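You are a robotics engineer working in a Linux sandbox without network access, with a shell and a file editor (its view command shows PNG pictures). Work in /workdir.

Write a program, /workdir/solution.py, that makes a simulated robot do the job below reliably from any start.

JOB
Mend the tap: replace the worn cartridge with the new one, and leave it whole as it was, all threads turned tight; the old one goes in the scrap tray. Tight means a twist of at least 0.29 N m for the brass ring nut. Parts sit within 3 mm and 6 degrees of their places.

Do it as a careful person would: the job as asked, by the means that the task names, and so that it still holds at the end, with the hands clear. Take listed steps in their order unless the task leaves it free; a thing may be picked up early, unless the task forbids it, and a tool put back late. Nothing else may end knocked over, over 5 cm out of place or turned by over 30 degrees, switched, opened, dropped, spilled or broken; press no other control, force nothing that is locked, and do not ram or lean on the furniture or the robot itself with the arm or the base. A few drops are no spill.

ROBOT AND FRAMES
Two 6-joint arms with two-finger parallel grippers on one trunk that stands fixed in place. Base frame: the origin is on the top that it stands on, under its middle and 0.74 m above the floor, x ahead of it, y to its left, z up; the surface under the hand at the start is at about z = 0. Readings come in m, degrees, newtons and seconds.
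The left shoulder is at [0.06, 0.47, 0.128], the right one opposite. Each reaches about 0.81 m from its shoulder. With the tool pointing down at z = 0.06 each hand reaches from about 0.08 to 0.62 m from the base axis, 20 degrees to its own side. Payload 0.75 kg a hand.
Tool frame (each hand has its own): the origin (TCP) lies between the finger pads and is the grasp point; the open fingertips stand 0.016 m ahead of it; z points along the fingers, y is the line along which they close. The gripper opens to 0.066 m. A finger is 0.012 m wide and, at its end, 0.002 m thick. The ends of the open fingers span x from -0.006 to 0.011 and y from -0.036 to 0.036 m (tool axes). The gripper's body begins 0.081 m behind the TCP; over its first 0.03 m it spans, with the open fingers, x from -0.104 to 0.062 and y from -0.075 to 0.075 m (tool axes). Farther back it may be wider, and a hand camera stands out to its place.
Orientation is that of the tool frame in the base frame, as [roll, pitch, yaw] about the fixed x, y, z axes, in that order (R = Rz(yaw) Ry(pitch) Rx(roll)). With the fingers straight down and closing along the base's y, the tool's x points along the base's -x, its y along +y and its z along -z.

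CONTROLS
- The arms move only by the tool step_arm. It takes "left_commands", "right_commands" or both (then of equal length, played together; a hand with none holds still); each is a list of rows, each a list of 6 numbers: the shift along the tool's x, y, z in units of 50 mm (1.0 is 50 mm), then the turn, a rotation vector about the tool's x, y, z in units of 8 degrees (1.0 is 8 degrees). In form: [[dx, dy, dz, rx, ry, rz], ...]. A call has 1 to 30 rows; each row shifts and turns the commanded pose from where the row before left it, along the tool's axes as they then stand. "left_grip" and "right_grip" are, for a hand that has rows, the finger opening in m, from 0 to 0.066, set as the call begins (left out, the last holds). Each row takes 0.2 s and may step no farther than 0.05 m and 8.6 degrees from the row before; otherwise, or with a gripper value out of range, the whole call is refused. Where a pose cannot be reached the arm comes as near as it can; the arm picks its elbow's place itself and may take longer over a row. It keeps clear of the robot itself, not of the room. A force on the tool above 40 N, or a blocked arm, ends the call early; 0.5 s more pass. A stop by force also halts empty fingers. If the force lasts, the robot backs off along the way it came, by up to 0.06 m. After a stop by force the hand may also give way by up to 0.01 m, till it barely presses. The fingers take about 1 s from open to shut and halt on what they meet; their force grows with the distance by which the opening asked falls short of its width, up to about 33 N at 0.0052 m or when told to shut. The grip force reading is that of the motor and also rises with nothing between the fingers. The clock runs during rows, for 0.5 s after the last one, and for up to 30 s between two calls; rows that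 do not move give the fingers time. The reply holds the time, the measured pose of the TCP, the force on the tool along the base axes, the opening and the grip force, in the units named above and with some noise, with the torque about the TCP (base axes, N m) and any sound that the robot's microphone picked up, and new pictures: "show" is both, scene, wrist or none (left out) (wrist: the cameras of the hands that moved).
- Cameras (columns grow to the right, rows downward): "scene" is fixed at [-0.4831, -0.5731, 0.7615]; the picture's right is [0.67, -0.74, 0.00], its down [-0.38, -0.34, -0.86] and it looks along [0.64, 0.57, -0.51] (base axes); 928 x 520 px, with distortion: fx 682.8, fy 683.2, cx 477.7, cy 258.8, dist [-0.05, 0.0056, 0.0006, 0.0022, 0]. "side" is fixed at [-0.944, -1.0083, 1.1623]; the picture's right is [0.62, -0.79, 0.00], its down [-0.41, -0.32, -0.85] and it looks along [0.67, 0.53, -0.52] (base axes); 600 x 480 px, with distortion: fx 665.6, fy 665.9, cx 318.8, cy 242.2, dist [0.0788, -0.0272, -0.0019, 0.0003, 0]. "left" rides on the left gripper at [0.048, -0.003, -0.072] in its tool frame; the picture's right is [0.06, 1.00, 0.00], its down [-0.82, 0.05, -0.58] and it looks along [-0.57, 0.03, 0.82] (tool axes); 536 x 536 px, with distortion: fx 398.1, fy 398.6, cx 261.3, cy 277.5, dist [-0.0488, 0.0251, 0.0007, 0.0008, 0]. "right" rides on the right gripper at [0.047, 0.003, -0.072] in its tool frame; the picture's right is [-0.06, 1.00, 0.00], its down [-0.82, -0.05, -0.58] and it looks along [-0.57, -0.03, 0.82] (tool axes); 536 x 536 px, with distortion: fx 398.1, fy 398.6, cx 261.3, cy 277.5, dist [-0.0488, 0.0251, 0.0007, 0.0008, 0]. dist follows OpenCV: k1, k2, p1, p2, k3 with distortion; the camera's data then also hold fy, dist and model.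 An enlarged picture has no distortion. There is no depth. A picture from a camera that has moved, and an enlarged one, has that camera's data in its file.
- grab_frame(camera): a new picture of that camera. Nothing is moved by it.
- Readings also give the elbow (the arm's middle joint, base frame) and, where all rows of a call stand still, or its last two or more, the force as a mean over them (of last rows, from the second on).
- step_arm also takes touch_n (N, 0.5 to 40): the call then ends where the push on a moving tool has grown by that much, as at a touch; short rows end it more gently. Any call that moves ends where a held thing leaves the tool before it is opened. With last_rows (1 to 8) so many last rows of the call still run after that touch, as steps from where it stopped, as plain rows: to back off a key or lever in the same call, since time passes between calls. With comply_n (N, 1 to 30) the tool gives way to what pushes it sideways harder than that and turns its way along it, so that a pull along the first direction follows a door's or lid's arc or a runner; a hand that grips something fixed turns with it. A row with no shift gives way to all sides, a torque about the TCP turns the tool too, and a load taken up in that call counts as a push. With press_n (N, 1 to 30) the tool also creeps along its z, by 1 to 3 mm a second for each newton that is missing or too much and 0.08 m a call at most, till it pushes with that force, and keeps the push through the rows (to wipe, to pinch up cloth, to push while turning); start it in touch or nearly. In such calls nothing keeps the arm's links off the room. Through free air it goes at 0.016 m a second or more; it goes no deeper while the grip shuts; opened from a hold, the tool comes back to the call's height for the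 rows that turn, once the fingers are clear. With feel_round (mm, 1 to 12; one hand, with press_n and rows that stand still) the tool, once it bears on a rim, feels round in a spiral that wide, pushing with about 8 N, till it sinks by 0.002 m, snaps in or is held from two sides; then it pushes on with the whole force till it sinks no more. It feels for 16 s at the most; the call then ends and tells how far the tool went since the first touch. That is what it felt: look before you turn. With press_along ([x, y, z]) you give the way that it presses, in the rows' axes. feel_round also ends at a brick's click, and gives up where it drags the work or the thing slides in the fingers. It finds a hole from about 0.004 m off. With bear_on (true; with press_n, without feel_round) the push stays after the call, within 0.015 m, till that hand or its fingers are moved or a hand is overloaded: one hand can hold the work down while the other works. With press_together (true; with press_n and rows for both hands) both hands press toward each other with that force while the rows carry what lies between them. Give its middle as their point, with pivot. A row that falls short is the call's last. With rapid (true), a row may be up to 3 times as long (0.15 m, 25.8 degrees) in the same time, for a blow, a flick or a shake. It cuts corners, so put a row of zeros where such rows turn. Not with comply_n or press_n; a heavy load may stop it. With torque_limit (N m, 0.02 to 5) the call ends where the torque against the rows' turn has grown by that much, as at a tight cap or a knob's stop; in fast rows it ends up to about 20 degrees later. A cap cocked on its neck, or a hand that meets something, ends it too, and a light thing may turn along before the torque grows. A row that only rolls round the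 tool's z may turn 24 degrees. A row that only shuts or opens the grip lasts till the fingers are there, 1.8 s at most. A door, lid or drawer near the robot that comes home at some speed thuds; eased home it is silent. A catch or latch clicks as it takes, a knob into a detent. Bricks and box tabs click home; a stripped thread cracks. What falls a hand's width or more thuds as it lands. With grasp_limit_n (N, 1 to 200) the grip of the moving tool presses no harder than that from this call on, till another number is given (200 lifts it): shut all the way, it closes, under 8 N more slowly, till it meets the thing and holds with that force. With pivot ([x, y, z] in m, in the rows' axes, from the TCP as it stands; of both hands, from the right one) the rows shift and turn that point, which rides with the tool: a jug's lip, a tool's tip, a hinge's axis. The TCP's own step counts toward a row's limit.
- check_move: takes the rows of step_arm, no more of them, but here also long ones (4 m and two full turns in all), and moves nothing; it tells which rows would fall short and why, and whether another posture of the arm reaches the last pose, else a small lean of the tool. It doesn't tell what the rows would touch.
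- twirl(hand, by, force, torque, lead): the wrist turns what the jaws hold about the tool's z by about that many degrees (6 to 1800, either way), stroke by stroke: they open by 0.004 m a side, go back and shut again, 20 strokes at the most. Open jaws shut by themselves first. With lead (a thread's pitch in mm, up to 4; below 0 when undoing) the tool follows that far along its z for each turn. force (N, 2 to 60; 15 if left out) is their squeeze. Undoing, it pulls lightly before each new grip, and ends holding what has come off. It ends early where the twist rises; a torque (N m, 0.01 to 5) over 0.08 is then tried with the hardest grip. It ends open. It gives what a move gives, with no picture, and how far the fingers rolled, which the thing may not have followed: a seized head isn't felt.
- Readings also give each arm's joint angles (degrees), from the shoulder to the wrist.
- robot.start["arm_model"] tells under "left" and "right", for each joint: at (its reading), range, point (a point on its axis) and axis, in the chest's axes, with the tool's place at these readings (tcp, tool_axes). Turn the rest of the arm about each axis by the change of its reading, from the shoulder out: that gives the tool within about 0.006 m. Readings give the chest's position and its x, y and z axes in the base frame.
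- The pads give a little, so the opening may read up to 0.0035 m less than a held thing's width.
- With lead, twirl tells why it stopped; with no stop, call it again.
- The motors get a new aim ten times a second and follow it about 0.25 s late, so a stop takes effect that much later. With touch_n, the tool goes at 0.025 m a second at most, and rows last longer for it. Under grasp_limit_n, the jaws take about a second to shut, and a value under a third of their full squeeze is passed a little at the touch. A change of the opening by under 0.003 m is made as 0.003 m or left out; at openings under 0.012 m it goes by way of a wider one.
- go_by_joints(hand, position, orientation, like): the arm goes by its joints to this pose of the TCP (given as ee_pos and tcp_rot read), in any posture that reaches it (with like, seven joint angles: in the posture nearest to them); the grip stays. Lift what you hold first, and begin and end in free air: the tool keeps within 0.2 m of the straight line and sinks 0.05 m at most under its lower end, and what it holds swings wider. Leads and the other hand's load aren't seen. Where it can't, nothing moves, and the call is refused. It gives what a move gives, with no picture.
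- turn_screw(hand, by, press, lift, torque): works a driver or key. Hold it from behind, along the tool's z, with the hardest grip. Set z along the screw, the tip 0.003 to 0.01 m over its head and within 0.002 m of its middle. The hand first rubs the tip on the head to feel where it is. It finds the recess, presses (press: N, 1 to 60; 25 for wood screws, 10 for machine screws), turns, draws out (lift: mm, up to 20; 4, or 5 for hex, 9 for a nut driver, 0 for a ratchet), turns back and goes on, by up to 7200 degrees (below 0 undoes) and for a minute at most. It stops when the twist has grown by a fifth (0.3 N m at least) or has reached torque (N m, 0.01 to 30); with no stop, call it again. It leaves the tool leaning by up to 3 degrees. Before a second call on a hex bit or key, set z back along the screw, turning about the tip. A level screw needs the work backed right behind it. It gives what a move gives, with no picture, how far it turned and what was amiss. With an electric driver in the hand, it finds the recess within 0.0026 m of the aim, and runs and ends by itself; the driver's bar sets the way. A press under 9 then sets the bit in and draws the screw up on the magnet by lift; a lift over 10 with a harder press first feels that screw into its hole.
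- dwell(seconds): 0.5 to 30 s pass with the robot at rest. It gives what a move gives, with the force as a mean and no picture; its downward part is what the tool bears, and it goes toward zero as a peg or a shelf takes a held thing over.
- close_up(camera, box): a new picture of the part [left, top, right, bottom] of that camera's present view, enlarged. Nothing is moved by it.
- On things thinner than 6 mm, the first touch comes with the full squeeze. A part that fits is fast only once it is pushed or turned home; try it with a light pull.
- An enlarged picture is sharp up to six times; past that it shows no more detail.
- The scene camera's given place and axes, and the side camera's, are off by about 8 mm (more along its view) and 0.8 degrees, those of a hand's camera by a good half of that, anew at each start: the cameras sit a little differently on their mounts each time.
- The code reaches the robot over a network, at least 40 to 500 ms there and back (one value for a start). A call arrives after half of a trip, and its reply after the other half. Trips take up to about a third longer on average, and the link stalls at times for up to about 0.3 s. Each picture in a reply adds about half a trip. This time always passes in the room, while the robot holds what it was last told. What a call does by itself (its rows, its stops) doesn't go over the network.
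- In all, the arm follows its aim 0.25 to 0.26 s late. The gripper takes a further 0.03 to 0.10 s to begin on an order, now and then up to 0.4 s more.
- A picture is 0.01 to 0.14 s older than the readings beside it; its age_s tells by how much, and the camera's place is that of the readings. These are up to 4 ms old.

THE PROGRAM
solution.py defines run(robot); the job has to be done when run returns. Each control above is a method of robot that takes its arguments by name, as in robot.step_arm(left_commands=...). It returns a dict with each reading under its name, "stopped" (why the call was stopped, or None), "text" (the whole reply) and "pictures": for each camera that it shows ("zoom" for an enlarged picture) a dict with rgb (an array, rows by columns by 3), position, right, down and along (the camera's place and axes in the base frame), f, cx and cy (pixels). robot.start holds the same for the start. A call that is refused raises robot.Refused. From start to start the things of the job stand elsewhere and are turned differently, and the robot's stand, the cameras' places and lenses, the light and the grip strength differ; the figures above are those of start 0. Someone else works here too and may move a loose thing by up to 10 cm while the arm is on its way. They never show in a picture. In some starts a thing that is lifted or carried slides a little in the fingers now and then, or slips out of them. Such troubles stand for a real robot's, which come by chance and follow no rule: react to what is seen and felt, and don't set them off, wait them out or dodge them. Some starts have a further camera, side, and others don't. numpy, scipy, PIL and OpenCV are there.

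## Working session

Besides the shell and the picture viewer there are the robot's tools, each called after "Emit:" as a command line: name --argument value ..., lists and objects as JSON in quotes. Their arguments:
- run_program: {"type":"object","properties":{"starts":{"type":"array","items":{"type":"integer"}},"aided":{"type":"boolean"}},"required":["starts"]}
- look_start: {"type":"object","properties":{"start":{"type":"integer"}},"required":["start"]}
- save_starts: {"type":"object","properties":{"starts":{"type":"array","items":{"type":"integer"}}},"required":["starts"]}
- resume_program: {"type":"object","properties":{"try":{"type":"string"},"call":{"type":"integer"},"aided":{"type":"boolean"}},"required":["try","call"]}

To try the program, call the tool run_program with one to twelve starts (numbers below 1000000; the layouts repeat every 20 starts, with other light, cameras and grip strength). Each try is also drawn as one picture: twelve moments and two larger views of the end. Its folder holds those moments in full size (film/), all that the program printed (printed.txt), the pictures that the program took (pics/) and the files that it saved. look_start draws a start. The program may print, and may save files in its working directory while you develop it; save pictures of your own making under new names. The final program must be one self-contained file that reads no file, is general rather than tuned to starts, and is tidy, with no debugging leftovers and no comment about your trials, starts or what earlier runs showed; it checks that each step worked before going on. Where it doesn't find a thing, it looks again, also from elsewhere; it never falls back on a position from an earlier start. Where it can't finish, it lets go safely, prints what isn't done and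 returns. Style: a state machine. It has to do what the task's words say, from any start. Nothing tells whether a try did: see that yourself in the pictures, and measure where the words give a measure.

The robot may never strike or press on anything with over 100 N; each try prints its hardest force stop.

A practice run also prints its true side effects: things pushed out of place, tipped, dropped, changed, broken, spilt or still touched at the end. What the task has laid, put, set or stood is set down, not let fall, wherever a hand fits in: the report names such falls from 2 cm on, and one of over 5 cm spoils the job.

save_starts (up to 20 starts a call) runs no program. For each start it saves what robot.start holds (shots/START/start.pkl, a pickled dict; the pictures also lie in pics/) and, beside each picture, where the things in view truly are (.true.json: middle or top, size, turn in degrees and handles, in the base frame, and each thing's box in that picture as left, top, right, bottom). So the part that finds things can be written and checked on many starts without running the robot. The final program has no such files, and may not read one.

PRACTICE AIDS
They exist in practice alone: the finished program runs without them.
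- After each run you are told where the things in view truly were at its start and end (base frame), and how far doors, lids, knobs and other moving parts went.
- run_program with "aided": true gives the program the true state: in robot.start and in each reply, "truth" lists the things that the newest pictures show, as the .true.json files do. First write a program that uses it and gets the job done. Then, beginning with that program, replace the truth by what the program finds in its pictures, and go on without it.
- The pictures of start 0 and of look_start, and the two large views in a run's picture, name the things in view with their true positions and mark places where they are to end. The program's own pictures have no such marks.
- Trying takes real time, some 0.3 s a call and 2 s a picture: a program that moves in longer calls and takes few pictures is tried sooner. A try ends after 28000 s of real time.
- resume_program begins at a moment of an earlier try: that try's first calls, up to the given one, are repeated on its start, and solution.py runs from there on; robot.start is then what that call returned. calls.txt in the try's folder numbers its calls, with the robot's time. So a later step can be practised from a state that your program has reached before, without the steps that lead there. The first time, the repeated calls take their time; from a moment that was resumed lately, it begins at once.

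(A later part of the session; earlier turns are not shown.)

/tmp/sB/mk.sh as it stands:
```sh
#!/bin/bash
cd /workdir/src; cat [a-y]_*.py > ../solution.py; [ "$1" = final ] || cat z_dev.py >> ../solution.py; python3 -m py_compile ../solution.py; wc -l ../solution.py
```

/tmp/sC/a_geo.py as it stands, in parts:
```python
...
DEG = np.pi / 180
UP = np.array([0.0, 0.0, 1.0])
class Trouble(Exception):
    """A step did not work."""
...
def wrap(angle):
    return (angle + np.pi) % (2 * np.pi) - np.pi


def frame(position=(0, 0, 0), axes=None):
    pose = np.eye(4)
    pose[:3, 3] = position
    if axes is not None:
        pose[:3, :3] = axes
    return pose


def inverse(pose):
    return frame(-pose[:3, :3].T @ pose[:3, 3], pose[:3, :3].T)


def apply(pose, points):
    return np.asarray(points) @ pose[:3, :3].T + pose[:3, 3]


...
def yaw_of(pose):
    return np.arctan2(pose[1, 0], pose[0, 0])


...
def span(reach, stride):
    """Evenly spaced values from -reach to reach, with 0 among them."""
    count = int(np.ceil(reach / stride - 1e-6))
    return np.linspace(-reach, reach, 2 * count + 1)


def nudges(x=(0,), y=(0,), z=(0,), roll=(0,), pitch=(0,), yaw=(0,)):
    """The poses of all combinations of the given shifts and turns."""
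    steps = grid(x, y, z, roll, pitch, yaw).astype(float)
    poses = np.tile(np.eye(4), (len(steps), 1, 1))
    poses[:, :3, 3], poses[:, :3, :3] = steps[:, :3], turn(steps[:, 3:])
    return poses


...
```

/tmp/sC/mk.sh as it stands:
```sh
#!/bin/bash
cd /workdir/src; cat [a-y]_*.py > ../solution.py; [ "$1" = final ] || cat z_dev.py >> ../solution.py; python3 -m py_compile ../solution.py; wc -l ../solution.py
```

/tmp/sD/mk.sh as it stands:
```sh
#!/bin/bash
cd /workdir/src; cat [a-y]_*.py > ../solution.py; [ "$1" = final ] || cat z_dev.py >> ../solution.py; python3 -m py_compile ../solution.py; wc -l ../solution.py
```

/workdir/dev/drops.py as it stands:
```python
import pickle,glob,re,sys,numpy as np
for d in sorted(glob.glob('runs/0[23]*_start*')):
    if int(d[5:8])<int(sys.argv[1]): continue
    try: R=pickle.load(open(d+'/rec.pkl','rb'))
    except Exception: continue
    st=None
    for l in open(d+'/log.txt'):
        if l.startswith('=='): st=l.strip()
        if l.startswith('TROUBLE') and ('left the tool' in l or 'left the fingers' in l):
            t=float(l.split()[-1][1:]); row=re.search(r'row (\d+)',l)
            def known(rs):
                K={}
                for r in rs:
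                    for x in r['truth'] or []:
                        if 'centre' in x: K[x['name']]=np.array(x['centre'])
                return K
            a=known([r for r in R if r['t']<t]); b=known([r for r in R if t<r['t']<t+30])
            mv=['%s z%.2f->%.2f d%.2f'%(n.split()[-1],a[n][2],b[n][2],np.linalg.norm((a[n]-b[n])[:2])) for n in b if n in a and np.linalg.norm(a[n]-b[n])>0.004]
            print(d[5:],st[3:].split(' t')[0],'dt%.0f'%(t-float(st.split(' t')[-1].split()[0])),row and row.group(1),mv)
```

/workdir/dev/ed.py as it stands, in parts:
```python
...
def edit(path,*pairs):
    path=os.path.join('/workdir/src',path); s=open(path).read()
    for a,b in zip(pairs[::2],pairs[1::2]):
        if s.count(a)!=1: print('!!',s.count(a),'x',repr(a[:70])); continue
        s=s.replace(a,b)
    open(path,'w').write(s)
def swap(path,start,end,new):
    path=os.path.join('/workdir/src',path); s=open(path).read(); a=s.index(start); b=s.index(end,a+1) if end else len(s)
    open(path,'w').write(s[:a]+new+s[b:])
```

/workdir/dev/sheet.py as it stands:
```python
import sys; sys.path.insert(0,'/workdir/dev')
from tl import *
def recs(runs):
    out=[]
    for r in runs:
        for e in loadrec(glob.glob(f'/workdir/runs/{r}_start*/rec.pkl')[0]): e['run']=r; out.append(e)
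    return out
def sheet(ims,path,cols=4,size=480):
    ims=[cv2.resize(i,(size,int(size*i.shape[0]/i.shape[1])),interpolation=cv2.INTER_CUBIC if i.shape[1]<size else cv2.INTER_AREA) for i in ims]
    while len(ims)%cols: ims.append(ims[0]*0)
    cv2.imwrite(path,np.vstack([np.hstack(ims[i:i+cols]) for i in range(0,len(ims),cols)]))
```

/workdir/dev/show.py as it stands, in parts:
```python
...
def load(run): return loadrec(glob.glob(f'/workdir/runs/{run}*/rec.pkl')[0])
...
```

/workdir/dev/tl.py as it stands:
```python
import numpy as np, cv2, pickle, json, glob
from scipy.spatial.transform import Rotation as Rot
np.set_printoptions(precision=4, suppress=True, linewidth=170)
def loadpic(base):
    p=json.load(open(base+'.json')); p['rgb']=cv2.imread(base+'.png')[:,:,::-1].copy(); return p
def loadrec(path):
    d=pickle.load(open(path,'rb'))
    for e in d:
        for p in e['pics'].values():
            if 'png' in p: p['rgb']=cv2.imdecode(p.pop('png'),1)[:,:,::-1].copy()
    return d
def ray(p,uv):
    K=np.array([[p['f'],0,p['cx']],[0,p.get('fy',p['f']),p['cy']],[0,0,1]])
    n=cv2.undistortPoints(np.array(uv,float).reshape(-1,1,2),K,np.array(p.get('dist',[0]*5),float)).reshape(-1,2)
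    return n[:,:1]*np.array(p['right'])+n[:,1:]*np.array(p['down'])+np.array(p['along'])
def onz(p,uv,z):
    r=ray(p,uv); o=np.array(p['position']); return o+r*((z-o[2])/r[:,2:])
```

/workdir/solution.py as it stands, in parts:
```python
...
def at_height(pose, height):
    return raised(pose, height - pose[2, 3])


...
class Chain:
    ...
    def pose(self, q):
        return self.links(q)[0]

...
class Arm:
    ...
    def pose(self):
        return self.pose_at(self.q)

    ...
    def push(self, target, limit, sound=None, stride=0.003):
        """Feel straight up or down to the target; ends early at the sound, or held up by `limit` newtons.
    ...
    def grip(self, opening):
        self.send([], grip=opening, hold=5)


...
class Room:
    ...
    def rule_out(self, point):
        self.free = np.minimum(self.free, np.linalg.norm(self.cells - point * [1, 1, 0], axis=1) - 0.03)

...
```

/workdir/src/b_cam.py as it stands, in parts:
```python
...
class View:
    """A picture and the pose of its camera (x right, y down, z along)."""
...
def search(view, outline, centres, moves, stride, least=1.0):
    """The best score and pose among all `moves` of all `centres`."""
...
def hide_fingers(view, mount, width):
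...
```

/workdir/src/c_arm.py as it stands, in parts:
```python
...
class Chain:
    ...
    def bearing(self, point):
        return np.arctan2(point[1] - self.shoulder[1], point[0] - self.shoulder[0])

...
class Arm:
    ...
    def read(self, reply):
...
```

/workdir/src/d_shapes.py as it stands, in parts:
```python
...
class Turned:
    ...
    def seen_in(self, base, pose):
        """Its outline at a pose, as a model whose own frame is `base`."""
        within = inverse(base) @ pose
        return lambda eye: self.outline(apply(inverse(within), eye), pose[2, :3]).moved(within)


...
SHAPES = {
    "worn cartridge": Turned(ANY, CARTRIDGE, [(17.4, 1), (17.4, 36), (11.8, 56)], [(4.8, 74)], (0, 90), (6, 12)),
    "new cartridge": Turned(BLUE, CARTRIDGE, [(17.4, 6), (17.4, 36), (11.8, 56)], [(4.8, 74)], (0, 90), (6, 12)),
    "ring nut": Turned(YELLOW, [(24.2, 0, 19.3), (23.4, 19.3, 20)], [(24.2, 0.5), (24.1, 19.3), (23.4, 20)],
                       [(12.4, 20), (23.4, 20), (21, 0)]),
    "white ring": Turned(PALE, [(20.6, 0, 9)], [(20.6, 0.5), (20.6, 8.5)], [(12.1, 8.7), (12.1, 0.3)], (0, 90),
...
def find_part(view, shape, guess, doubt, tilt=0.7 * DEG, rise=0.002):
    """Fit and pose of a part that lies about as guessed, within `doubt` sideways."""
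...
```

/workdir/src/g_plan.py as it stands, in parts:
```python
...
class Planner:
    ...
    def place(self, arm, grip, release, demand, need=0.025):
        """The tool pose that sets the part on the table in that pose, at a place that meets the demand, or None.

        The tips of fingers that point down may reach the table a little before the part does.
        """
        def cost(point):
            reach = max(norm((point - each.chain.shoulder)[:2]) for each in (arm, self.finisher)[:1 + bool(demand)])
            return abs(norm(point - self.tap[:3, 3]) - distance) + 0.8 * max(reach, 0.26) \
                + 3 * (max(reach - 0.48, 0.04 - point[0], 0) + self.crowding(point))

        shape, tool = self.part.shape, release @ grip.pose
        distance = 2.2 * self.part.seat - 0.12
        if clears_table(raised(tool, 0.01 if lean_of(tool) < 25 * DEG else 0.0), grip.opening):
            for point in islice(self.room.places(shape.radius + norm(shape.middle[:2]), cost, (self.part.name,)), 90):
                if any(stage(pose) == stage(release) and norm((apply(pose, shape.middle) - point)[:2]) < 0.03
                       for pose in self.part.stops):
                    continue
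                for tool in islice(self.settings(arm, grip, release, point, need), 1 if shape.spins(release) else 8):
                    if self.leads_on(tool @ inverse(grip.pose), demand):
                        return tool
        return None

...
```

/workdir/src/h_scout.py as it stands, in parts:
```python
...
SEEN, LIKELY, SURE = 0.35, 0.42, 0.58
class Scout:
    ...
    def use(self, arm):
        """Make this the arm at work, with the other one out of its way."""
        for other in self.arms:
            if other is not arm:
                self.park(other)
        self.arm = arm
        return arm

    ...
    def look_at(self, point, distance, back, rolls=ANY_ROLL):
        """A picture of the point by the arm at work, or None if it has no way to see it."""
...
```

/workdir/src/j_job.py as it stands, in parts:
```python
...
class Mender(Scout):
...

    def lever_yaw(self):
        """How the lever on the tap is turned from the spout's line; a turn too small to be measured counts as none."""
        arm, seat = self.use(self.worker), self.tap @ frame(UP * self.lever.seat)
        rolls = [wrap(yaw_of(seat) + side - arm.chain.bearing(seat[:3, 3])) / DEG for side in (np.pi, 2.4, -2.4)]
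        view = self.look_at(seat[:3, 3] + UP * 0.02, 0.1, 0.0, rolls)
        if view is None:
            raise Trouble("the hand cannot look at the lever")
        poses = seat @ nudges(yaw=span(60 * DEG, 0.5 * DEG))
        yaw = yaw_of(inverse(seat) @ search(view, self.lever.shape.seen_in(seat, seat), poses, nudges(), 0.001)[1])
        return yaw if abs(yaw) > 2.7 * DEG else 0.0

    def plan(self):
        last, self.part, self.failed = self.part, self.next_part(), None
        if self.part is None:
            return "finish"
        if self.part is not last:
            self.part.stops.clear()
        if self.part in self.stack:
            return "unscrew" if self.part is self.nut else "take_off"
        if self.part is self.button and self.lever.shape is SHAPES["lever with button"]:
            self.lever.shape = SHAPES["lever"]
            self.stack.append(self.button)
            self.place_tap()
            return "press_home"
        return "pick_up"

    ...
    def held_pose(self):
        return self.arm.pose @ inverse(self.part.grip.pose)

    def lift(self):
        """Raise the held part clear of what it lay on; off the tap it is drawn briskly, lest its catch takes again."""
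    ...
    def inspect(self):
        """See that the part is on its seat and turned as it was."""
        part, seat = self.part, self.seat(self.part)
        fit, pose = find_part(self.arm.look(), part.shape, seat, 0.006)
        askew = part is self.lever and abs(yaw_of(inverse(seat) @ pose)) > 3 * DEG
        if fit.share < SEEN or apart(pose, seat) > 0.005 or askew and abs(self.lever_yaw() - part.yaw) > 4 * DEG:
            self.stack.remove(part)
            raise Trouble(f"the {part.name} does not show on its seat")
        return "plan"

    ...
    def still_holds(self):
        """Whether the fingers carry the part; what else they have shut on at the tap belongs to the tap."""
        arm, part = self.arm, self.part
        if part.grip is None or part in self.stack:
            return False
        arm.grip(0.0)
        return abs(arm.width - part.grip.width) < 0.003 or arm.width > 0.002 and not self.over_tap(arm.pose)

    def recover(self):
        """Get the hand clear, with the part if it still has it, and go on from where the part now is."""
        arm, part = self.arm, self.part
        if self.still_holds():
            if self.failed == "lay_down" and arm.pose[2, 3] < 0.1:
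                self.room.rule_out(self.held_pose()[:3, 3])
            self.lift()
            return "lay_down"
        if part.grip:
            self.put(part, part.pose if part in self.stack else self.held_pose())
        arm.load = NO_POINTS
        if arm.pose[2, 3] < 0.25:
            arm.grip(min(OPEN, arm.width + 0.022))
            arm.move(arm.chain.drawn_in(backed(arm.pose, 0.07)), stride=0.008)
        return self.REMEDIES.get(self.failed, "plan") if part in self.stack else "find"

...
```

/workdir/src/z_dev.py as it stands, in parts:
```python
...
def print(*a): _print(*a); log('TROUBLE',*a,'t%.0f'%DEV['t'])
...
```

```bash
cd /workdir; PYTHONPATH=/workdir/dev python3 - <<'E'
from ed import *
edit('g_plan.py','''        The tips of fingers that point down may reach the table a little before the part does.
''','''        The earlier a part comes off the tap, the farther out it goes, so that the next need not pass over it.
        The tips of fingers that point down may reach the table a little before the part does.
''')
edit('j_job.py','''        if self.still_holds():
            if self.failed == "lay_down" and arm.pose[2, 3] < 0.1:
                self.room.rule_out(self.held_pose()[:3, 3])
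            self.lift()
            return "lay_down"
''','''        holds = self.still_holds()
        if holds and self.failed == "pick_up" and abs(arm.width - part.grip.width) > 0.003:
            arm.push(at_height(arm.pose, (part.pose @ part.grip.pose)[2, 3]), 4)    # it slid through: put it back
        elif holds:
            if self.failed == "lay_down" and arm.pose[2, 3] < 0.1:
                self.room.rule_out(self.held_pose()[:3, 3])
            self.lift()
            return "lay_down"
''')
E
src/mk.sh; python3 dev/smoke.py; awk 'length>120' solution.py | head -3 | cut -c1-80; grep -n "PLACE\|MADE" runs/035_start66/log.txt | sed -n 12,24p | cut -c1-150
```

```text
2449 ../solution.py
TN={'worn cartridge':'worn cartridge','new cartridge':'new cartridge','ring nut'
    DEV['recs'].append(dict(n=v.n,t=DEV['t'],state=DEV.get('state'),part=M.part 
    log('    fit#%d %.2f d%s at'%(view.n,s.share,step_of(inverse(expected)@s.pos
705:  PLACE left [ 80.8 256.   35.9] lean 53 (x-0.80 y+0.00) tilt 104 cpu48
722:  MADE OUT [96, 97, 98] 180 0.51 [101.9 243.3  20.2] tilt 90 cpu 8 [([0.115, 0.239, 0.019], 90)]
728:  MADE OUT [100, 101, 102] 180 0.49 [103.5 242.5  20.2] tilt 90 cpu 8 [([0.115, 0.239, 0.019], 90)]
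762:  MADE OUT [116, 117, 118] 810 0.26 [238.5 114.5 140.7] tilt 12 cpu 10 [([0.115, 0.239, 0.019], 90)]
766:  MADE OUT [119, 120, 121] 180 0.40 [ 162.1 -229.2    6.2] tilt 90 cpu 9 [([0.115, 0.239, 0.019], 90)]
770:  MADE OUT [122, 123, 124] 180 0.31 [290.9 132.  137.2] tilt 176 cpu 5 [([0.115, 0.239, 0.019], 90)]
774:  MADE OUT [125, 126, 127] 180 0.29 [262.   85.9  15.2] tilt 90 cpu 6 [([0.115, 0.239, 0.019], 90)]
778:  MADE OUT [128, 129, 130] 180 0.19 [198.6 182.1  15.2] tilt 90 cpu 6 [([0.115, 0.239, 0.019], 90)]
782:  MADE OUT [131, 132, 133] 180 0.30 [319.7 148.4  15.2] tilt 90 cpu 5 [([0.115, 0.239, 0.019], 90)]
787:  MADE OUT [134, 135, 136] 180 0.26 [313.6 139.9  22.2] tilt 176 cpu 6 [([0.115, 0.239, 0.019], 90)]
791:  MADE OUT [137, 138, 139] 180 0.54 [105.2 242.   20.7] tilt 81 cpu 10 [([0.115, 0.239, 0.019], 90)]
809:  MADE OUT [147, 148] 180 0.22 [ 104.8 -612.2    9.2] tilt 90 cpu 4 [([0.115, 0.239, 0.019], 90)]
813:  MADE OUT [149, 150, 151] 180 0.29 [ 403.6 -646.4    3.2] tilt 90 cpu 7 [([0.115, 0.239, 0.019], 90)]
```

Emit:
run_program --starts '[66,65,72,73,74,75,76]' --aided true

```text
start 66: the program ran to its end; ended at 1164 s after 750 calls; force stops 0; side effects: none; picture: runs/036_start66/film.png
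truly, at the start (base frame, m): new cartridge middle [0.239, -0.045, 0.038], turned -59.0 degrees; chrome dome middle [0.27, 0.15, 0.12], turned -90.0 degrees; tap lever middle [0.233, 0.15, 0.157], turned -90.0 degrees; red index button middle [0.27, 0.15, 0.168], turned -90.0 degrees; scrap tray top [0.198, -0.177, 0.004], turned -121.0 degrees; tap leaflet middle [0.479, 0.378, 0.133], turned -70.0 degrees; scrap tray middle [0.198, -0.177, 0.015], turned -121.0 degrees
truly, at the end (base frame, m): new cartridge middle [0.27, 0.15, 0.12], turned -53.0 degrees; chrome dome middle [0.27, 0.15, 0.12], turned -93.0 degrees; tap lever middle [0.233, 0.15, 0.157], turned -90.0 degrees; red index button middle [0.27, 0.15, 0.168], turned -92.0 degrees; worn cartridge middle [0.198, -0.18, 0.042], turned -118.0 degrees; scrap tray top [0.198, -0.176, 0.004], turned -121.0 degrees; tap leaflet middle [0.479, 0.378, 0.133], turned -70.0 degrees; scrap tray middle [0.198, -0.176, 0.015], turned -121.0 degrees
The tap is mended and the worn cartridge is in the scrap tray.

start 65: the program ran to its end; ended at 1328 s after 731 calls; force stops 0; side effects: none; picture: runs/036_start65/film.png
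truly, at the start (base frame, m): new cartridge middle [0.134, 0.126, 0.038], turned -129.0 degrees; chrome dome middle [0.27, 0.15, 0.12], turned -90.0 degrees; tap lever middle [0.233, 0.15, 0.157], turned -90.0 degrees; red index button middle [0.27, 0.15, 0.168], turned -90.0 degrees; scrap tray top [0.342, -0.087, 0.004], turned -85.0 degrees; tap leaflet middle [0.467, 0.474, 0.133], turned -96.0 degrees
truly, at the end (base frame, m): new cartridge middle [0.27, 0.15, 0.12], turned -48.0 degrees; chrome dome middle [0.27, 0.15, 0.12], turned -92.0 degrees; tap lever middle [0.233, 0.15, 0.157], turned -90.0 degrees; red index button middle [0.27, 0.15, 0.168], turned -96.0 degrees; worn cartridge middle [0.342, -0.088, 0.042], turned -79.0 degrees; scrap tray top [0.342, -0.087, 0.004], turned -85.0 degrees; tap leaflet middle [0.467, 0.474, 0.133], turned -96.0 degrees
The tap is mended and the worn cartridge is in the scrap tray.

start 72: the program ran to its end; ended at 1117 s after 722 calls; force stops 0; side effects: none; picture: runs/036_start72/film.png
truly, at the start (base frame, m): new cartridge middle [0.398, 0.043, 0.038], turned -171.0 degrees; chrome dome middle [0.27, 0.15, 0.12], turned -90.0 degrees; tap lever middle [0.233, 0.15, 0.157], turned -90.0 degrees; red index button middle [0.27, 0.15, 0.168], turned -90.0 degrees; scrap tray top [0.12, -0.144, 0.004], turned -63.0 degrees; tap leaflet middle [0.534, 0.315, 0.133], turned -85.0 degrees
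truly, at the end (base frame, m): new cartridge middle [0.27, 0.15, 0.12], turned 176.0 degrees; chrome dome middle [0.27, 0.15, 0.12], turned -120.0 degrees; tap lever middle [0.233, 0.15, 0.157], turned -90.0 degrees; red index button middle [0.27, 0.15, 0.168], turned -91.0 degrees; worn cartridge middle [0.12, -0.146, 0.042], turned -100.0 degrees; scrap tray top [0.12, -0.144, 0.004], turned -63.0 degrees; tap leaflet middle [0.534, 0.315, 0.133], turned -85.0 degrees
The tap is mended and the worn cartridge is in the scrap tray.

start 73: the program ran to its end; ended at 1313 s after 849 calls; force stops 0; side effects: none; picture: runs/036_start73/film.png
truly, at the start (base frame, m): new cartridge middle [0.3, -0.07, 0.038], turned -101.0 degrees; chrome dome middle [0.27, 0.05, 0.12], turned -90.0 degrees; tap lever middle [0.233, 0.05, 0.157], turned -90.0 degrees; red index button middle [0.27, 0.05, 0.168], turned -90.0 degrees; scrap tray top [0.16, -0.138, 0.004], turned -111.0 degrees; scrap tray middle [0.16, -0.138, 0.015], turned -111.0 degrees; tap leaflet middle [0.542, 0.185, 0.133], turned -94.0 degrees
truly, at the end (base frame, m): new cartridge middle [0.27, 0.05, 0.12], turned 113.0 degrees; chrome dome middle [0.27, 0.05, 0.12], turned -90.0 degrees; tap lever middle [0.234, 0.05, 0.157], turned -90.0 degrees; red index button middle [0.27, 0.05, 0.168], turned -93.0 degrees; worn cartridge middle [0.156, -0.145, 0.042], turned -93.0 degrees; scrap tray top [0.16, -0.138, 0.004], turned -111.0 degrees
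The tap is mended and the worn cartridge is in the scrap tray.

start 74: the program ran to its end; ended at 1301 s after 815 calls; force stops 0; side effects: none; picture: runs/036_start74/film.png
truly, at the start (base frame, m): new cartridge middle [0.201, -0.043, 0.038], turned -43.0 degrees; chrome dome middle [0.22, 0.1, 0.12], turned -90.0 degrees; tap lever middle [0.183, 0.1, 0.157], turned -90.0 degrees; red index button middle [0.22, 0.1, 0.168], turned -90.0 degrees; scrap tray top [0.061, -0.153, 0.004], turned -60.0 degrees; tap leaflet middle [0.429, 0.383, 0.133], turned -89.0 degrees; scrap tray middle [0.061, -0.153, 0.015], turned -60.0 degrees
truly, at the end (base frame, m): new cartridge middle [0.22, 0.1, 0.12], turned -29.0 degrees; chrome dome middle [0.22, 0.1, 0.12], turned 150.0 degrees; tap lever middle [0.183, 0.1, 0.157], turned -90.0 degrees; red index button middle [0.22, 0.1, 0.168], turned -95.0 degrees; worn cartridge middle [0.058, -0.156, 0.042], turned -47.0 degrees; scrap tray top [0.061, -0.153, 0.004], turned -60.0 degrees; tap leaflet middle [0.429, 0.383, 0.133], turned -89.0 degrees
The tap is mended and the worn cartridge is in the scrap tray.

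start 75: the program ran to its end; ended at 1737 s after 891 calls; force stops 0; side effects: none; picture: runs/036_start75/film.png
truly, at the start (base frame, m): new cartridge middle [0.453, 0.035, 0.038], turned 141.0 degrees; chrome dome middle [0.32, 0.1, 0.12], turned -90.0 degrees; tap lever middle [0.283, 0.1, 0.157], turned -90.0 degrees; red index button middle [0.32, 0.1, 0.168], turned -90.0 degrees; scrap tray top [0.307, -0.134, 0.004], turned -70.0 degrees; scrap tray middle [0.307, -0.134, 0.015], turned -70.0 degrees; tap leaflet middle [0.454, 0.386, 0.133], turned -74.0 degrees
truly, at the end (base frame, m): new cartridge middle [0.32, 0.1, 0.12], turned -162.0 degrees; chrome dome middle [0.32, 0.1, 0.12], turned -90.0 degrees; tap lever middle [0.283, 0.1, 0.157], turned -91.0 degrees; red index button middle [0.32, 0.1, 0.168], turned -91.0 degrees; worn cartridge middle [0.304, -0.135, 0.042], turned -115.0 degrees; scrap tray top [0.307, -0.134, 0.004], turned -70.0 degrees; tap leaflet middle [0.454, 0.386, 0.133], turned -74.0 degrees
lay_down: the left arm was stopped: stopped in row 26 (left hand): the held thing left the tool; the commanded pose is now the measured one
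The tap is mended and the worn cartridge is in the scrap tray.

start 76: the program ran to its end; ended at 1360 s after 724 calls; force stops 0; side effects: none; picture: runs/036_start76/film.png
truly, at the start (base frame, m): new cartridge middle [0.088, 0.007, 0.038], turned 142.0 degrees; chrome dome middle [0.07, 0.15, 0.12], turned -90.0 degrees; tap lever middle [0.033, 0.15, 0.157], turned -90.0 degrees; red index button middle [0.07, 0.15, 0.168], turned -90.0 degrees; scrap tray top [0.12, -0.144, 0.004], turned -83.0 degrees; tap leaflet middle [0.311, 0.277, 0.133], turned -80.0 degrees
truly, at the end (base frame, m): new cartridge middle [0.07, 0.151, 0.12], turned 52.0 degrees; chrome dome middle [0.07, 0.15, 0.12], turned -36.0 degrees; tap lever middle [0.033, 0.15, 0.157], turned -90.0 degrees; red index button middle [0.07, 0.15, 0.168], turned -90.0 degrees; worn cartridge middle [0.12, -0.145, 0.042], turned -148.0 degrees; scrap tray top [0.12, -0.144, 0.004], turned -83.0 degrees; tap leaflet middle [0.311, 0.277, 0.133], turned -80.0 degrees
The tap is mended and the worn cartridge is in the scrap tray.
```

```bash
cd /workdir; python3 dev/verdict.py 36 | cut -c1-200; python3 dev/drops.py 36
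```

```text
036_start65 z 4 82 103 123 100 140 160 | twist 0.55-0.03(12) | inspect 0.80 0.68 0.90 0.71 0.49 | put n1 r1 w1 d1 l2! b1 | Fmax 33 home 2
036_start66 z 4 82 103 123 100 140 160 | twist 0.56-0.03(5) | inspect 0.74 0.62 0.85 0.75 0.66 | put n1 r1 w1 d1 l1! b1 | Fmax 30 home 2
036_start72 z 4 82 103 123 100 140 160 | twist 0.52-0.01(4) | inspect 0.81 0.61 0.89 0.71 0.56 | put n1 r1 w1 d1 l1! b1 | Fmax 33 home 2
036_start73 z 4 82 103 123 100 140 160 | twist 0.55-0.01(4) | inspect 0.78 0.53 0.90 0.71 0.60 | put n1 r1 w1 d1! l1! b1 | Fmax 30 home 3
036_start74 z 4 82 103 123 100 140 160 | twist 0.51-0.02(4) | inspect 0.78 0.62 0.83 0.87 0.53 | put n1 r1 w1 d1! l1! b1 | Fmax 30 home 3
036_start75 z 4 82 103 123 100 140 160 | twist 0.55-0.01(6) | inspect 0.81 0.63 0.88 0.86 0.77 | put n1 r1 w1 d1 l3! b1 | Fmax 33 home 2
036_start76 z 4 82 103 123 100 140 160 | twist 0.50-0.00(3) | inspect 0.70 0.62 0.87 0.72 0.55 | put n1 r1 w1 d1! l1 b1 | Fmax 29 home 2
036_start75 lay_down lever dt7 26 ['lever z0.19->0.01 d0.29']
```

Emit:
run_program --starts '[77,78,79,80,81,82,83]' --aided true

```text
start 77: the program ran to its end; ended at 1350 s after 870 calls; force stops 0; side effects: none; picture: runs/037_start77/film.png
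truly, at the start (base frame, m): new cartridge middle [0.21, 0.066, 0.038], turned 82.0 degrees; chrome dome middle [0.32, 0.1, 0.12], turned -90.0 degrees; tap lever middle [0.283, 0.1, 0.157], turned -90.0 degrees; red index button middle [0.32, 0.1, 0.168], turned -90.0 degrees; scrap tray top [0.183, -0.075, 0.004], turned -118.0 degrees; tap leaflet middle [0.546, 0.356, 0.133], turned -89.0 degrees; scrap tray middle [0.183, -0.075, 0.015], turned -118.0 degrees
truly, at the end (base frame, m): new cartridge middle [0.32, 0.1, 0.12], turned -52.0 degrees; chrome dome middle [0.32, 0.1, 0.12], turned 43.0 degrees; tap lever middle [0.283, 0.1, 0.157], turned -90.0 degrees; red index button middle [0.32, 0.1, 0.168], turned -93.0 degrees; worn cartridge middle [0.18, -0.074, 0.042], turned -91.0 degrees; scrap tray top [0.183, -0.075, 0.004], turned -118.0 degrees; tap leaflet middle [0.546, 0.356, 0.133], turned -89.0 degrees
The tap is mended and the worn cartridge is in the scrap tray.

start 78: the program ran to its end; ended at 1579 s after 844 calls; force stops 0; side effects: none; picture: runs/037_start78/film.png
truly, at the start (base frame, m): new cartridge middle [0.133, -0.033, 0.038], turned 149.0 degrees; chrome dome middle [0.22, 0.05, 0.12], turned -90.0 degrees; tap lever middle [0.183, 0.05, 0.157], turned -90.0 degrees; red index button middle [0.22, 0.05, 0.168], turned -90.0 degrees; scrap tray top [0.183, -0.265, 0.004], turned -82.0 degrees; scrap tray middle [0.183, -0.265, 0.015], turned -82.0 degrees; tap leaflet middle [0.526, 0.266, 0.133], turned -102.0 degrees
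truly, at the end (base frame, m): new cartridge middle [0.22, 0.05, 0.12], turned 158.0 degrees; chrome dome middle [0.22, 0.05, 0.12], turned -106.0 degrees; tap lever middle [0.183, 0.05, 0.157], turned -90.0 degrees; red index button middle [0.22, 0.05, 0.168], turned -88.0 degrees; worn cartridge middle [0.188, -0.266, 0.042], turned 76.0 degrees; scrap tray top [0.183, -0.265, 0.004], turned -82.0 degrees; scrap tray middle [0.183, -0.265, 0.015], turned -82.0 degrees; tap leaflet middle [0.526, 0.266, 0.133], turned -102.0 degrees
lay_down: the right arm was stopped: stopped in row 5 (right hand): the held thing left the tool; the commanded pose is now the measured one
The tap is mended and the worn cartridge is in the scrap tray.

start 79: the program ran to its end; ended at 1572 s after 927 calls; force stops 0; side effects: none; picture: runs/037_start79/film.png
truly, at the start (base frame, m): new cartridge middle [0.235, 0.031, 0.038], turned 77.0 degrees; chrome dome middle [0.32, 0.1, 0.12], turned -90.0 degrees; tap lever middle [0.283, 0.1, 0.157], turned -90.0 degrees; red index button middle [0.32, 0.1, 0.168], turned -90.0 degrees; scrap tray top [0.376, -0.16, 0.004], turned -68.0 degrees; scrap tray middle [0.376, -0.16, 0.015], turned -68.0 degrees; tap leaflet middle [0.472, 0.461, 0.133], turned -73.0 degrees
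truly, at the end (base frame, m): chrome dome middle [0.32, 0.1, 0.12], turned 68.0 degrees; tap lever middle [0.283, 0.1, 0.157], turned -91.0 degrees; red index button middle [0.32, 0.1, 0.168], turned -92.0 degrees; worn cartridge middle [0.373, -0.162, 0.042], turned -150.0 degrees; scrap tray top [0.376, -0.16, 0.004], turned -68.0 degrees; tap leaflet middle [0.472, 0.461, 0.133], turned -73.0 degrees
inspect: the lever does not show on its seat
The tap is mended and the worn cartridge is in the scrap tray.

start 80: the program ran to its end; ended at 1185 s after 710 calls; force stops 0; side effects: none; picture: runs/037_start80/film.png
truly, at the start (base frame, m): new cartridge middle [0.138, 0.089, 0.038], turned 42.0 degrees; chrome dome middle [0.27, 0.15, 0.12], turned -90.0 degrees; tap lever middle [0.233, 0.15, 0.157], turned -90.0 degrees; red index button middle [0.27, 0.15, 0.168], turned -90.0 degrees; scrap tray top [0.293, -0.181, 0.004], turned -101.0 degrees; tap leaflet middle [0.479, 0.342, 0.133], turned -95.0 degrees; scrap tray middle [0.293, -0.181, 0.015], turned -101.0 degrees
truly, at the end (base frame, m): new cartridge middle [0.27, 0.15, 0.12], turned 85.0 degrees; chrome dome middle [0.27, 0.15, 0.12], turned -75.0 degrees; tap lever middle [0.233, 0.15, 0.157], turned -90.0 degrees; red index button middle [0.27, 0.15, 0.168], turned -93.0 degrees; worn cartridge middle [0.292, -0.184, 0.042], turned -134.0 degrees; scrap tray top [0.293, -0.181, 0.004], turned -101.0 degrees; tap leaflet middle [0.479, 0.342, 0.133], turned -95.0 degrees; scrap tray middle [0.293, -0.181, 0.015], turned -101.0 degrees
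The tap is mended and the worn cartridge is in the scrap tray.

start 81: the program ran to its end; ended at 1483 s after 769 calls; force stops 0; side effects: none; picture: runs/037_start81/film.png
truly, at the start (base frame, m): new cartridge middle [0.26, -0.007, 0.038], turned -89.0 degrees; chrome dome middle [0.32, 0.1, 0.12], turned -90.0 degrees; tap lever middle [0.283, 0.1, 0.157], turned -90.0 degrees; red index button middle [0.32, 0.1, 0.168], turned -90.0 degrees; scrap tray top [0.173, -0.117, 0.004], turned -77.0 degrees; scrap tray middle [0.173, -0.117, 0.015], turned -77.0 degrees; tap leaflet middle [0.563, 0.433, 0.133], turned -105.0 degrees
truly, at the end (base frame, m): new cartridge middle [0.32, 0.1, 0.12], turned -71.0 degrees; chrome dome middle [0.32, 0.1, 0.12], turned -92.0 degrees; tap lever middle [0.283, 0.101, 0.157], turned -92.0 degrees; red index button middle [0.32, 0.1, 0.168], turned -91.0 degrees; worn cartridge middle [0.172, -0.12, 0.042], turned -105.0 degrees; scrap tray top [0.173, -0.117, 0.004], turned -77.0 degrees; tap leaflet middle [0.563, 0.433, 0.133], turned -105.0 degrees
The tap is mended and the worn cartridge is in the scrap tray.

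start 82: the program ran to its end; ended at 1339 s after 805 calls; force stops 0; side effects: none; picture: runs/037_start82/film.png
truly, at the start (base frame, m): new cartridge middle [0.397, -0.054, 0.038], turned -160.0 degrees; chrome dome middle [0.27, 0.05, 0.12], turned -90.0 degrees; tap lever middle [0.233, 0.05, 0.157], turned -90.0 degrees; red index button middle [0.27, 0.05, 0.168], turned -90.0 degrees; scrap tray top [0.163, -0.151, 0.004], turned -65.0 degrees; scrap tray middle [0.163, -0.151, 0.015], turned -65.0 degrees; tap leaflet middle [0.449, 0.35, 0.133], turned -98.0 degrees
truly, at the end (base frame, m): new cartridge middle [0.27, 0.05, 0.12], turned -84.0 degrees; chrome dome middle [0.27, 0.05, 0.12], turned -3.0 degrees; tap lever middle [0.233, 0.05, 0.157], turned -90.0 degrees; red index button middle [0.27, 0.05, 0.168], turned -94.0 degrees; worn cartridge middle [0.162, -0.155, 0.042], turned -138.0 degrees; scrap tray top [0.163, -0.151, 0.004], turned -65.0 degrees; tap leaflet middle [0.449, 0.35, 0.133], turned -98.0 degrees
The tap is mended and the worn cartridge is in the scrap tray.

start 83: the program ran to its end; ended at 1369 s after 811 calls; force stops 0; side effects: none; picture: runs/037_start83/film.png
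truly, at the start (base frame, m): new cartridge middle [0.271, -0.081, 0.038], turned 117.0 degrees; chrome dome middle [0.27, 0.05, 0.12], turned -90.0 degrees; tap lever middle [0.233, 0.05, 0.157], turned -90.0 degrees; red index button middle [0.27, 0.05, 0.168], turned -90.0 degrees; scrap tray top [0.141, -0.13, 0.004], turned -79.0 degrees; scrap tray middle [0.141, -0.13, 0.015], turned -79.0 degrees; tap leaflet middle [0.502, 0.395, 0.133], turned -89.0 degrees
truly, at the end (base frame, m): new cartridge middle [0.27, 0.05, 0.12], turned -98.0 degrees; chrome dome middle [0.27, 0.05, 0.12], turned -23.0 degrees; tap lever middle [0.233, 0.05, 0.157], turned -90.0 degrees; red index button middle [0.27, 0.05, 0.168], turned -95.0 degrees; worn cartridge middle [0.141, -0.129, 0.042], turned 26.0 degrees; scrap tray top [0.141, -0.13, 0.004], turned -79.0 degrees; tap leaflet middle [0.502, 0.395, 0.133], turned -89.0 degrees
The tap is mended and the worn cartridge is in the scrap tray.
```

```bash
cd /workdir; python3 dev/verdict.py 37 | cut -c1-200; python3 dev/drops.py 37; n=$(grep -n "TROUBLE inspect" runs/037_start79/log.txt | cut -d: -f1); sed -n "$((n-50)),$((n+12))p" runs/037_start79/log.txt | grep -v "      step" | cut -c1-220
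```

```text
037_start77 z 4 82 103 123 100 140 160 | twist 0.52-0.02(7) | inspect 0.72 0.64 0.90 0.87 0.46 | put n1 r1 w2 d1 l1! b1 | Fmax 30 home 2
037_start78 z 4 82 103 123 100 140 160 | twist 0.53-0.03(8) | inspect 0.77 0.61 0.85 0.85 0.56 | put n1 r1 w1 d1 l1! b1 | Fmax 29 home 2
037_start79 z 4 82 103 123 100 140 160 | twist 0.58-0.02(7) | inspect 0.75 0.58 0.90 0.71 0.66 0.58 | put n1 r1 w1 d1 l1 l3 b1 | Fmax 30 home 1
037_start80 z 4 82 103 123 100 140 160 | twist 0.54-0.05(6) | inspect 0.75 0.66 0.83 0.76 0.81 | put n1 r1 w1 d1! l1 b1 | Fmax 30 home 2
037_start81 z 4 82 103 123 100 140 160 | twist 0.52-0.03(4) | inspect 0.70 0.62 0.85 0.73 0.57 | put n1 r1 w1 d1 l1 b1 | Fmax 30 home 1
037_start82 z 4 82 103 123 100 140 160 | twist 0.52-0.01(4) | inspect 0.79 0.72 0.90 0.80 0.39 | put n1 r1 w1 d1 l2 b1 | Fmax 29 home 1
037_start83 z 4 82 103 123 100 140 160 | twist 0.57-0.00(6) | inspect 0.76 0.63 0.92 0.71 0.81 | put n1 r1 w1 d1! l1 b1 | Fmax 29 home 2
037_start78 lay_down worn cartridge dt3 5 ['cartridge z0.07->0.02 d0.07']
    ! t1200 None ['heard: snap']
    push to 128.1 (18, 'snap', 0.002) left 4.8 [  0.5   0.1 132.9] tilt[ 0.1 -0.3] hd-60 F 23.3 held [ 0.9 -0.3 99.8] tilt[0.  0.2] hd120
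    grip 66 -> 66.0 0.0
== inspect dome t1208 cpu39
    part#78 0.90 d [ 0.6 -0.3  0.4] [ 0.  0. -0.] at [  0.6  -0.3 100.4] tilt[0. 0.] hd-0 tilt 0 [([0.32, 0.1, 0.12], 0.1, 68.0, 0)]
== pick_up lever t1208 cpu39
  WAY left grip 0 lean 0 (x-0.00 y+0.00) from tilt 0 cpu39
    travel left [-118.2  178.4   83.6] tilt[-0.3  0. ] hd-44 t1211
    part#79 0.76 d [-1.1  0.2  1.2] [-0.  -0.   0.3] at [-114.8  183.7    0.9] tilt[0. 0.] hd136 tilt 0 [([0.231, 0.258, 0.017], 0.0, 46.0, 0)]
    settle [-115.2  183.8   63.3] tilt[-0.   0.1] hd-44 miss [-0.4  0.1 -0.4]
    part#80 0.81 d [ 0.4 -0.1 -0.4] [ 0.   0.  -0.1] at [-114.4  183.6    0.5] tilt[0. 0.] hd136 tilt 0 [([0.231, 0.258, 0.017], 0.0, 46.0, 0)]
    settle [-115.2  183.8   63.3] tilt[-0.   0.1] hd-44 miss [-0.8  0.3  0. ]
    settle [-114.7  184.    43.7] tilt[ 0.2 -0.3] hd-44 miss [-0.2  0.4  0.2]
    settle [-114.5  184.1   23.1] tilt[-0.2  0.1] hd-44 miss [-0.1  0.5 -0.4]
    grip 0 -> 47.3 33.4
    held#81 0.86  d [-0.3  0.1  0.8] [0.  0.2 0.4] tilt 1 [([0.231, 0.258, 0.046], 0.029, 45.0, 0)]
== put_on lever t1230 cpu40
    travel left [ 12.2   8.7 197.7] tilt[ 0.3 -0.3] hd-180 t1238
    held#82 0.49 SLID d [0.6 0.3 1.4] [-0.1  6.   1.5] tilt 6 [([0.295, 0.112, 0.188], 0.163, -96.0, 7)]
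    settle [  2.7   0.4 188. ] tilt[-6. -0.] hd-178 miss [-0.  0.  0.]
    push to 159.0 (7,) left 4.1 [  1.9   0.2 163.1] tilt[-6.3  0. ] hd-178 F 10.9 held [ -0.9  -0.1 139.1] tilt[ 0.3 -0.1] hd0
    ! t1260 None ['heard: snap']
    push to 159.0 (18, 'snap', 0.002) left 2.4 [  3.    0.9 161.4] tilt[-6.  -0.1] hd-178 F 20.3 held [  0.2   0.5 137.4] tilt[0. 0.] hd0
    grip 66 -> 66.0 0.1
== inspect lever t1268 cpu41
    part#83 0.71 d [-0.3  0.1 -1.2] [ 0.   0.  -5.6] at [ -0.3   0.1 138.8] tilt[0. 0.] hd-6 tilt 0 [([0.284, 0.105, 0.157], 0.14, -97.0, 0)]
    travel left [  0.   -1.8 256.7] tilt[-0.2  0.4] hd-138 t1271
TROUBLE inspect: the lever does not show on its seat t1271
== recover lever t1271 cpu41
== find lever t1271 cpu41
    travel left [-47.4  30.8 240.5] tilt[-0.2  0.2] hd-57 t1276
    strays#85 [array([244.6,  31.1]), array([419.3,  11.9]), array([ 365.2, -628.5])]
    travel left [-126.3  -55.4  165.5] tilt[ 0.1 -0.2] hd-12 t1279
    travel left [-118.5  -26.8  168.6] tilt[-0.6 -1.1] hd-69 t1282
    travel left [-16.8 -71.6 168. ] tilt[0.7 0.6] hd160 t1288
  MADE OUT [86, 87, 88] 180 0.27 [266.5  42.1   3.2] tilt 90 cpu 8 [([0.284, 0.105, 0.157], 0)]
    travel left [-41.5 375.9 329.6] tilt[0.1 0.5] hd1 t1305
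    travel right [  94.7 -143.7  165.4] tilt[6.8 8.1] hd109 t1311
    travel right [  49.5 -140.1  148.5] tilt[5.9 7.5] hd54 t1314
    travel right [ 29.8 -99.1 161.6] tilt[6.3 8.1] hd-1 t1318
```

```bash
cd /workdir; sed -n 1,25p dev/show.py | cut -c1-200; cat > dev/tbtn.py <<'E'
import sys,glob,pickle
for f in sorted(glob.glob('/workdir/src/[a-y]_*.py')): exec(open(f).read())
def view_of(r):
    p=dict(r['pics']['p']); p['rgb']=cv2.imdecode(p['png'],1)[:,:,::-1]; v=View(p); v.pose=r['tool']@r['mount']; hide_fingers(v,r['mount'],r['width']); return v
for d in sorted(glob.glob('/workdir/runs/03[5-7]_*')):
    R=pickle.load(open(d+'/rec.pkl','rb')); out=[]
    a=[r for r in R if r['state']=='take_stock'][-1:]; b=[r for r in R if r['state']=='inspect' and r['part']=='button'][-1:]
    c=[r for r in R if r['state']=='inspect' and r['part']=='lever'][-1:]
    for r in a+b+c:
        fit,pose=find_part(view_of(r),SHAPES['button'],r['tap']@frame(UP*0.16),0.006); out.append('#%d %.2f'%(r['n'],fit.share))
    print(d[-11:],out)
E
python3 dev/tbtn.py
```

```text
# show.py RUN n1 n2 ... [-z] : hand pictures of a run with the fits drawn
import sys,glob,pickle
sys.path.insert(0,'/workdir/dev')
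from tl import loadrec
from sheet import sheet
for f in ('a_geo','b_cam','c_arm','d_shapes'): exec(open(f'/workdir/src/{f}.py').read())
def load(run): return loadrec(glob.glob(f'/workdir/runs/{run}*/rec.pkl')[0])
def V(e):
    v=View(e['pics']['p']); v.pose=e['tool']@e['mount']; hide_fingers(v,e['mount'],e['width']); return v
def draw(e,outline=None,pose=None,k=2):
    v=V(e); im=cv2.resize(v.rgb[:,:,::-1].astype(np.uint8),None,fx=k,fy=k,interpolation=cv2.INTER_CUBIC)
    for P,s in ([(pose,0)] if pose is not None else e.get('fits',[])[-1:]):
        o=outline or (SHAPES[e['part']].seen_in(P,P) if e['part'] else tap_outline)
        E=o(apply(inverse(P),v.pose[:3,3]))
        for p in v.pixels(apply(P,E.points)): cv2.circle(im,tuple(np.round((p+0.5)*k-0.5).astype(int)),2,(0,255,0),-1)
    cv2.putText(im,'%d %s %s %s'%(e['n'],e['state'],e['part'],['%.2f'%s for _,s in e.get('fits',[])]),(5,30),0,1,(0,255,255),2)
    return im
if __name__=='__main__':
    ims=[]; a=sys.argv[1:]; size=480; cols=4
    if a[0].startswith('-'): cols=int(a.pop(0)[1:]); size=min(1072,1920//cols)
    for x in a:
        if '_' in x or len(x)==3 and x[0]=='0' or x.endswith(':'): R=load(x.rstrip(':'))
        else: ims.append(draw(R[int(x)-1]))
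    sheet(ims,'/tmp/a.png',cols=min(cols,len(ims)),size=size)
035_start65 ['#32 0.85', '#119 0.51', '#114 0.08']
035_start66 ['#32 0.85', '#176 0.08']
035_start67 ['#32 0.89', '#93 0.58', '#88 0.11']
035_start68 ['#33 0.53', '#91 0.58', '#86 0.10']
035_start69 ['#32 0.85', '#88 0.57', '#83 0.22']
035_start70 ['#31 0.83', '#87 0.51', '#82 0.11']
035_start71 ['#32 0.89', '#87 0.49', '#82 0.07']
036_start65 ['#32 0.84', '#89 0.49', '#84 0.13']
036_start66 ['#32 0.81', '#87 0.66', '#82 0.08']
036_start72 ['#32 0.87', '#95 0.56', '#90 0.08']
036_start73 ['#33 0.81', '#94 0.60', '#89 0.08']
036_start74 ['#32 0.84', '#88 0.53', '#83 0.07']
036_start75 ['#33 0.87', '#117 0.77', '#112 0.08']
036_start76 ['#31 0.91', '#94 0.55', '#89 0.10']
037_start77 ['#33 0.88', '#89 0.46', '#84 0.08']
037_start78 ['#33 0.87', '#95 0.56', '#90 0.08']
037_start79 ['#33 0.87', '#119 0.58', '#114 0.10']
037_start80 ['#32 0.89', '#87 0.81', '#82 0.11']
037_start81 ['#33 0.85', '#96 0.57', '#91 0.11']
037_start82 ['#33 0.89', '#94 0.39', '#89 0.13']
037_start83 ['#33 0.89', '#93 0.81', '#88 0.11']
```

```bash
cd /workdir; PYTHONPATH=/workdir/dev python3 - <<'E'
from ed import *
swap('j_job.py','    def lever_yaw(self):','    def plan(self):','''    def top_view(self, part):
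        """A picture of the part on the tap from close above, about along the spout."""
        arm, point = self.use(self.worker), apply(self.seat(part), UP * 0.02)
        rolls = [wrap(yaw_of(self.tap) + side - arm.chain.bearing(point)) / DEG for side in (np.pi, 2.4, -2.4)]
        view = self.look_at(point, 0.1, 0.0, rolls)
        if view is None:
            raise Trouble(f"the hand cannot look at the {part.name}")
        return view

    def lever_yaw(self):
        """How the lever on the tap is turned from the spout's line; a turn too small to be measured counts as none."""
        view, seat = self.top_view(self.lever), self.tap @ frame(UP * self.lever.seat)
        poses = seat @ nudges(yaw=span(60 * DEG, 0.5 * DEG))
        yaw = yaw_of(inverse(seat) @ search(view, self.lever.shape.seen_in(seat, seat), poses, nudges(), 0.001)[1])
        return yaw if abs(yaw) > 2.7 * DEG else 0.0

''')
edit('j_job.py','''        """See that the part is on its seat and turned as it was."""
''','''        """See that the part is on its seat and turned as it was; in doubt, look again from above."""
''','''        askew = part is self.lever and abs(yaw_of''','''        if fit.share < LIKELY:
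            fit, pose = find_part(self.top_view(part), part.shape, seat, 0.006)
        askew = part is self.lever and abs(yaw_of''')
E
sed -n '/def top_view/,/def plan/p;/def inspect/,/def screw_on/p' src/j_job.py; src/mk.sh; python3 dev/smoke.py
```

```text
    def top_view(self, part):
        """A picture of the part on the tap from close above, about along the spout."""
        arm, point = self.use(self.worker), apply(self.seat(part), UP * 0.02)
        rolls = [wrap(yaw_of(self.tap) + side - arm.chain.bearing(point)) / DEG for side in (np.pi, 2.4, -2.4)]
        view = self.look_at(point, 0.1, 0.0, rolls)
        if view is None:
            raise Trouble(f"the hand cannot look at the {part.name}")
        return view

    def lever_yaw(self):
        """How the lever on the tap is turned from the spout's line; a turn too small to be measured counts as none."""
        view, seat = self.top_view(self.lever), self.tap @ frame(UP * self.lever.seat)
        poses = seat @ nudges(yaw=span(60 * DEG, 0.5 * DEG))
        yaw = yaw_of(inverse(seat) @ search(view, self.lever.shape.seen_in(seat, seat), poses, nudges(), 0.001)[1])
        return yaw if abs(yaw) > 2.7 * DEG else 0.0

    def plan(self):
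    def inspect(self):
        """See that the part is on its seat and turned as it was; in doubt, look again from above."""
        part, seat = self.part, self.seat(self.part)
        fit, pose = find_part(self.arm.look(), part.shape, seat, 0.006)
        if fit.share < LIKELY:
            fit, pose = find_part(self.top_view(part), part.shape, seat, 0.006)
        askew = part is self.lever and abs(yaw_of(inverse(seat) @ pose)) > 3 * DEG
        if fit.share < SEEN or apart(pose, seat) > 0.005 or askew and abs(self.lever_yaw() - part.yaw) > 4 * DEG:
            self.stack.remove(part)
            raise Trouble(f"the {part.name} does not show on its seat")
        return "plan"

    def screw_on(self):
2456 ../solution.py
```

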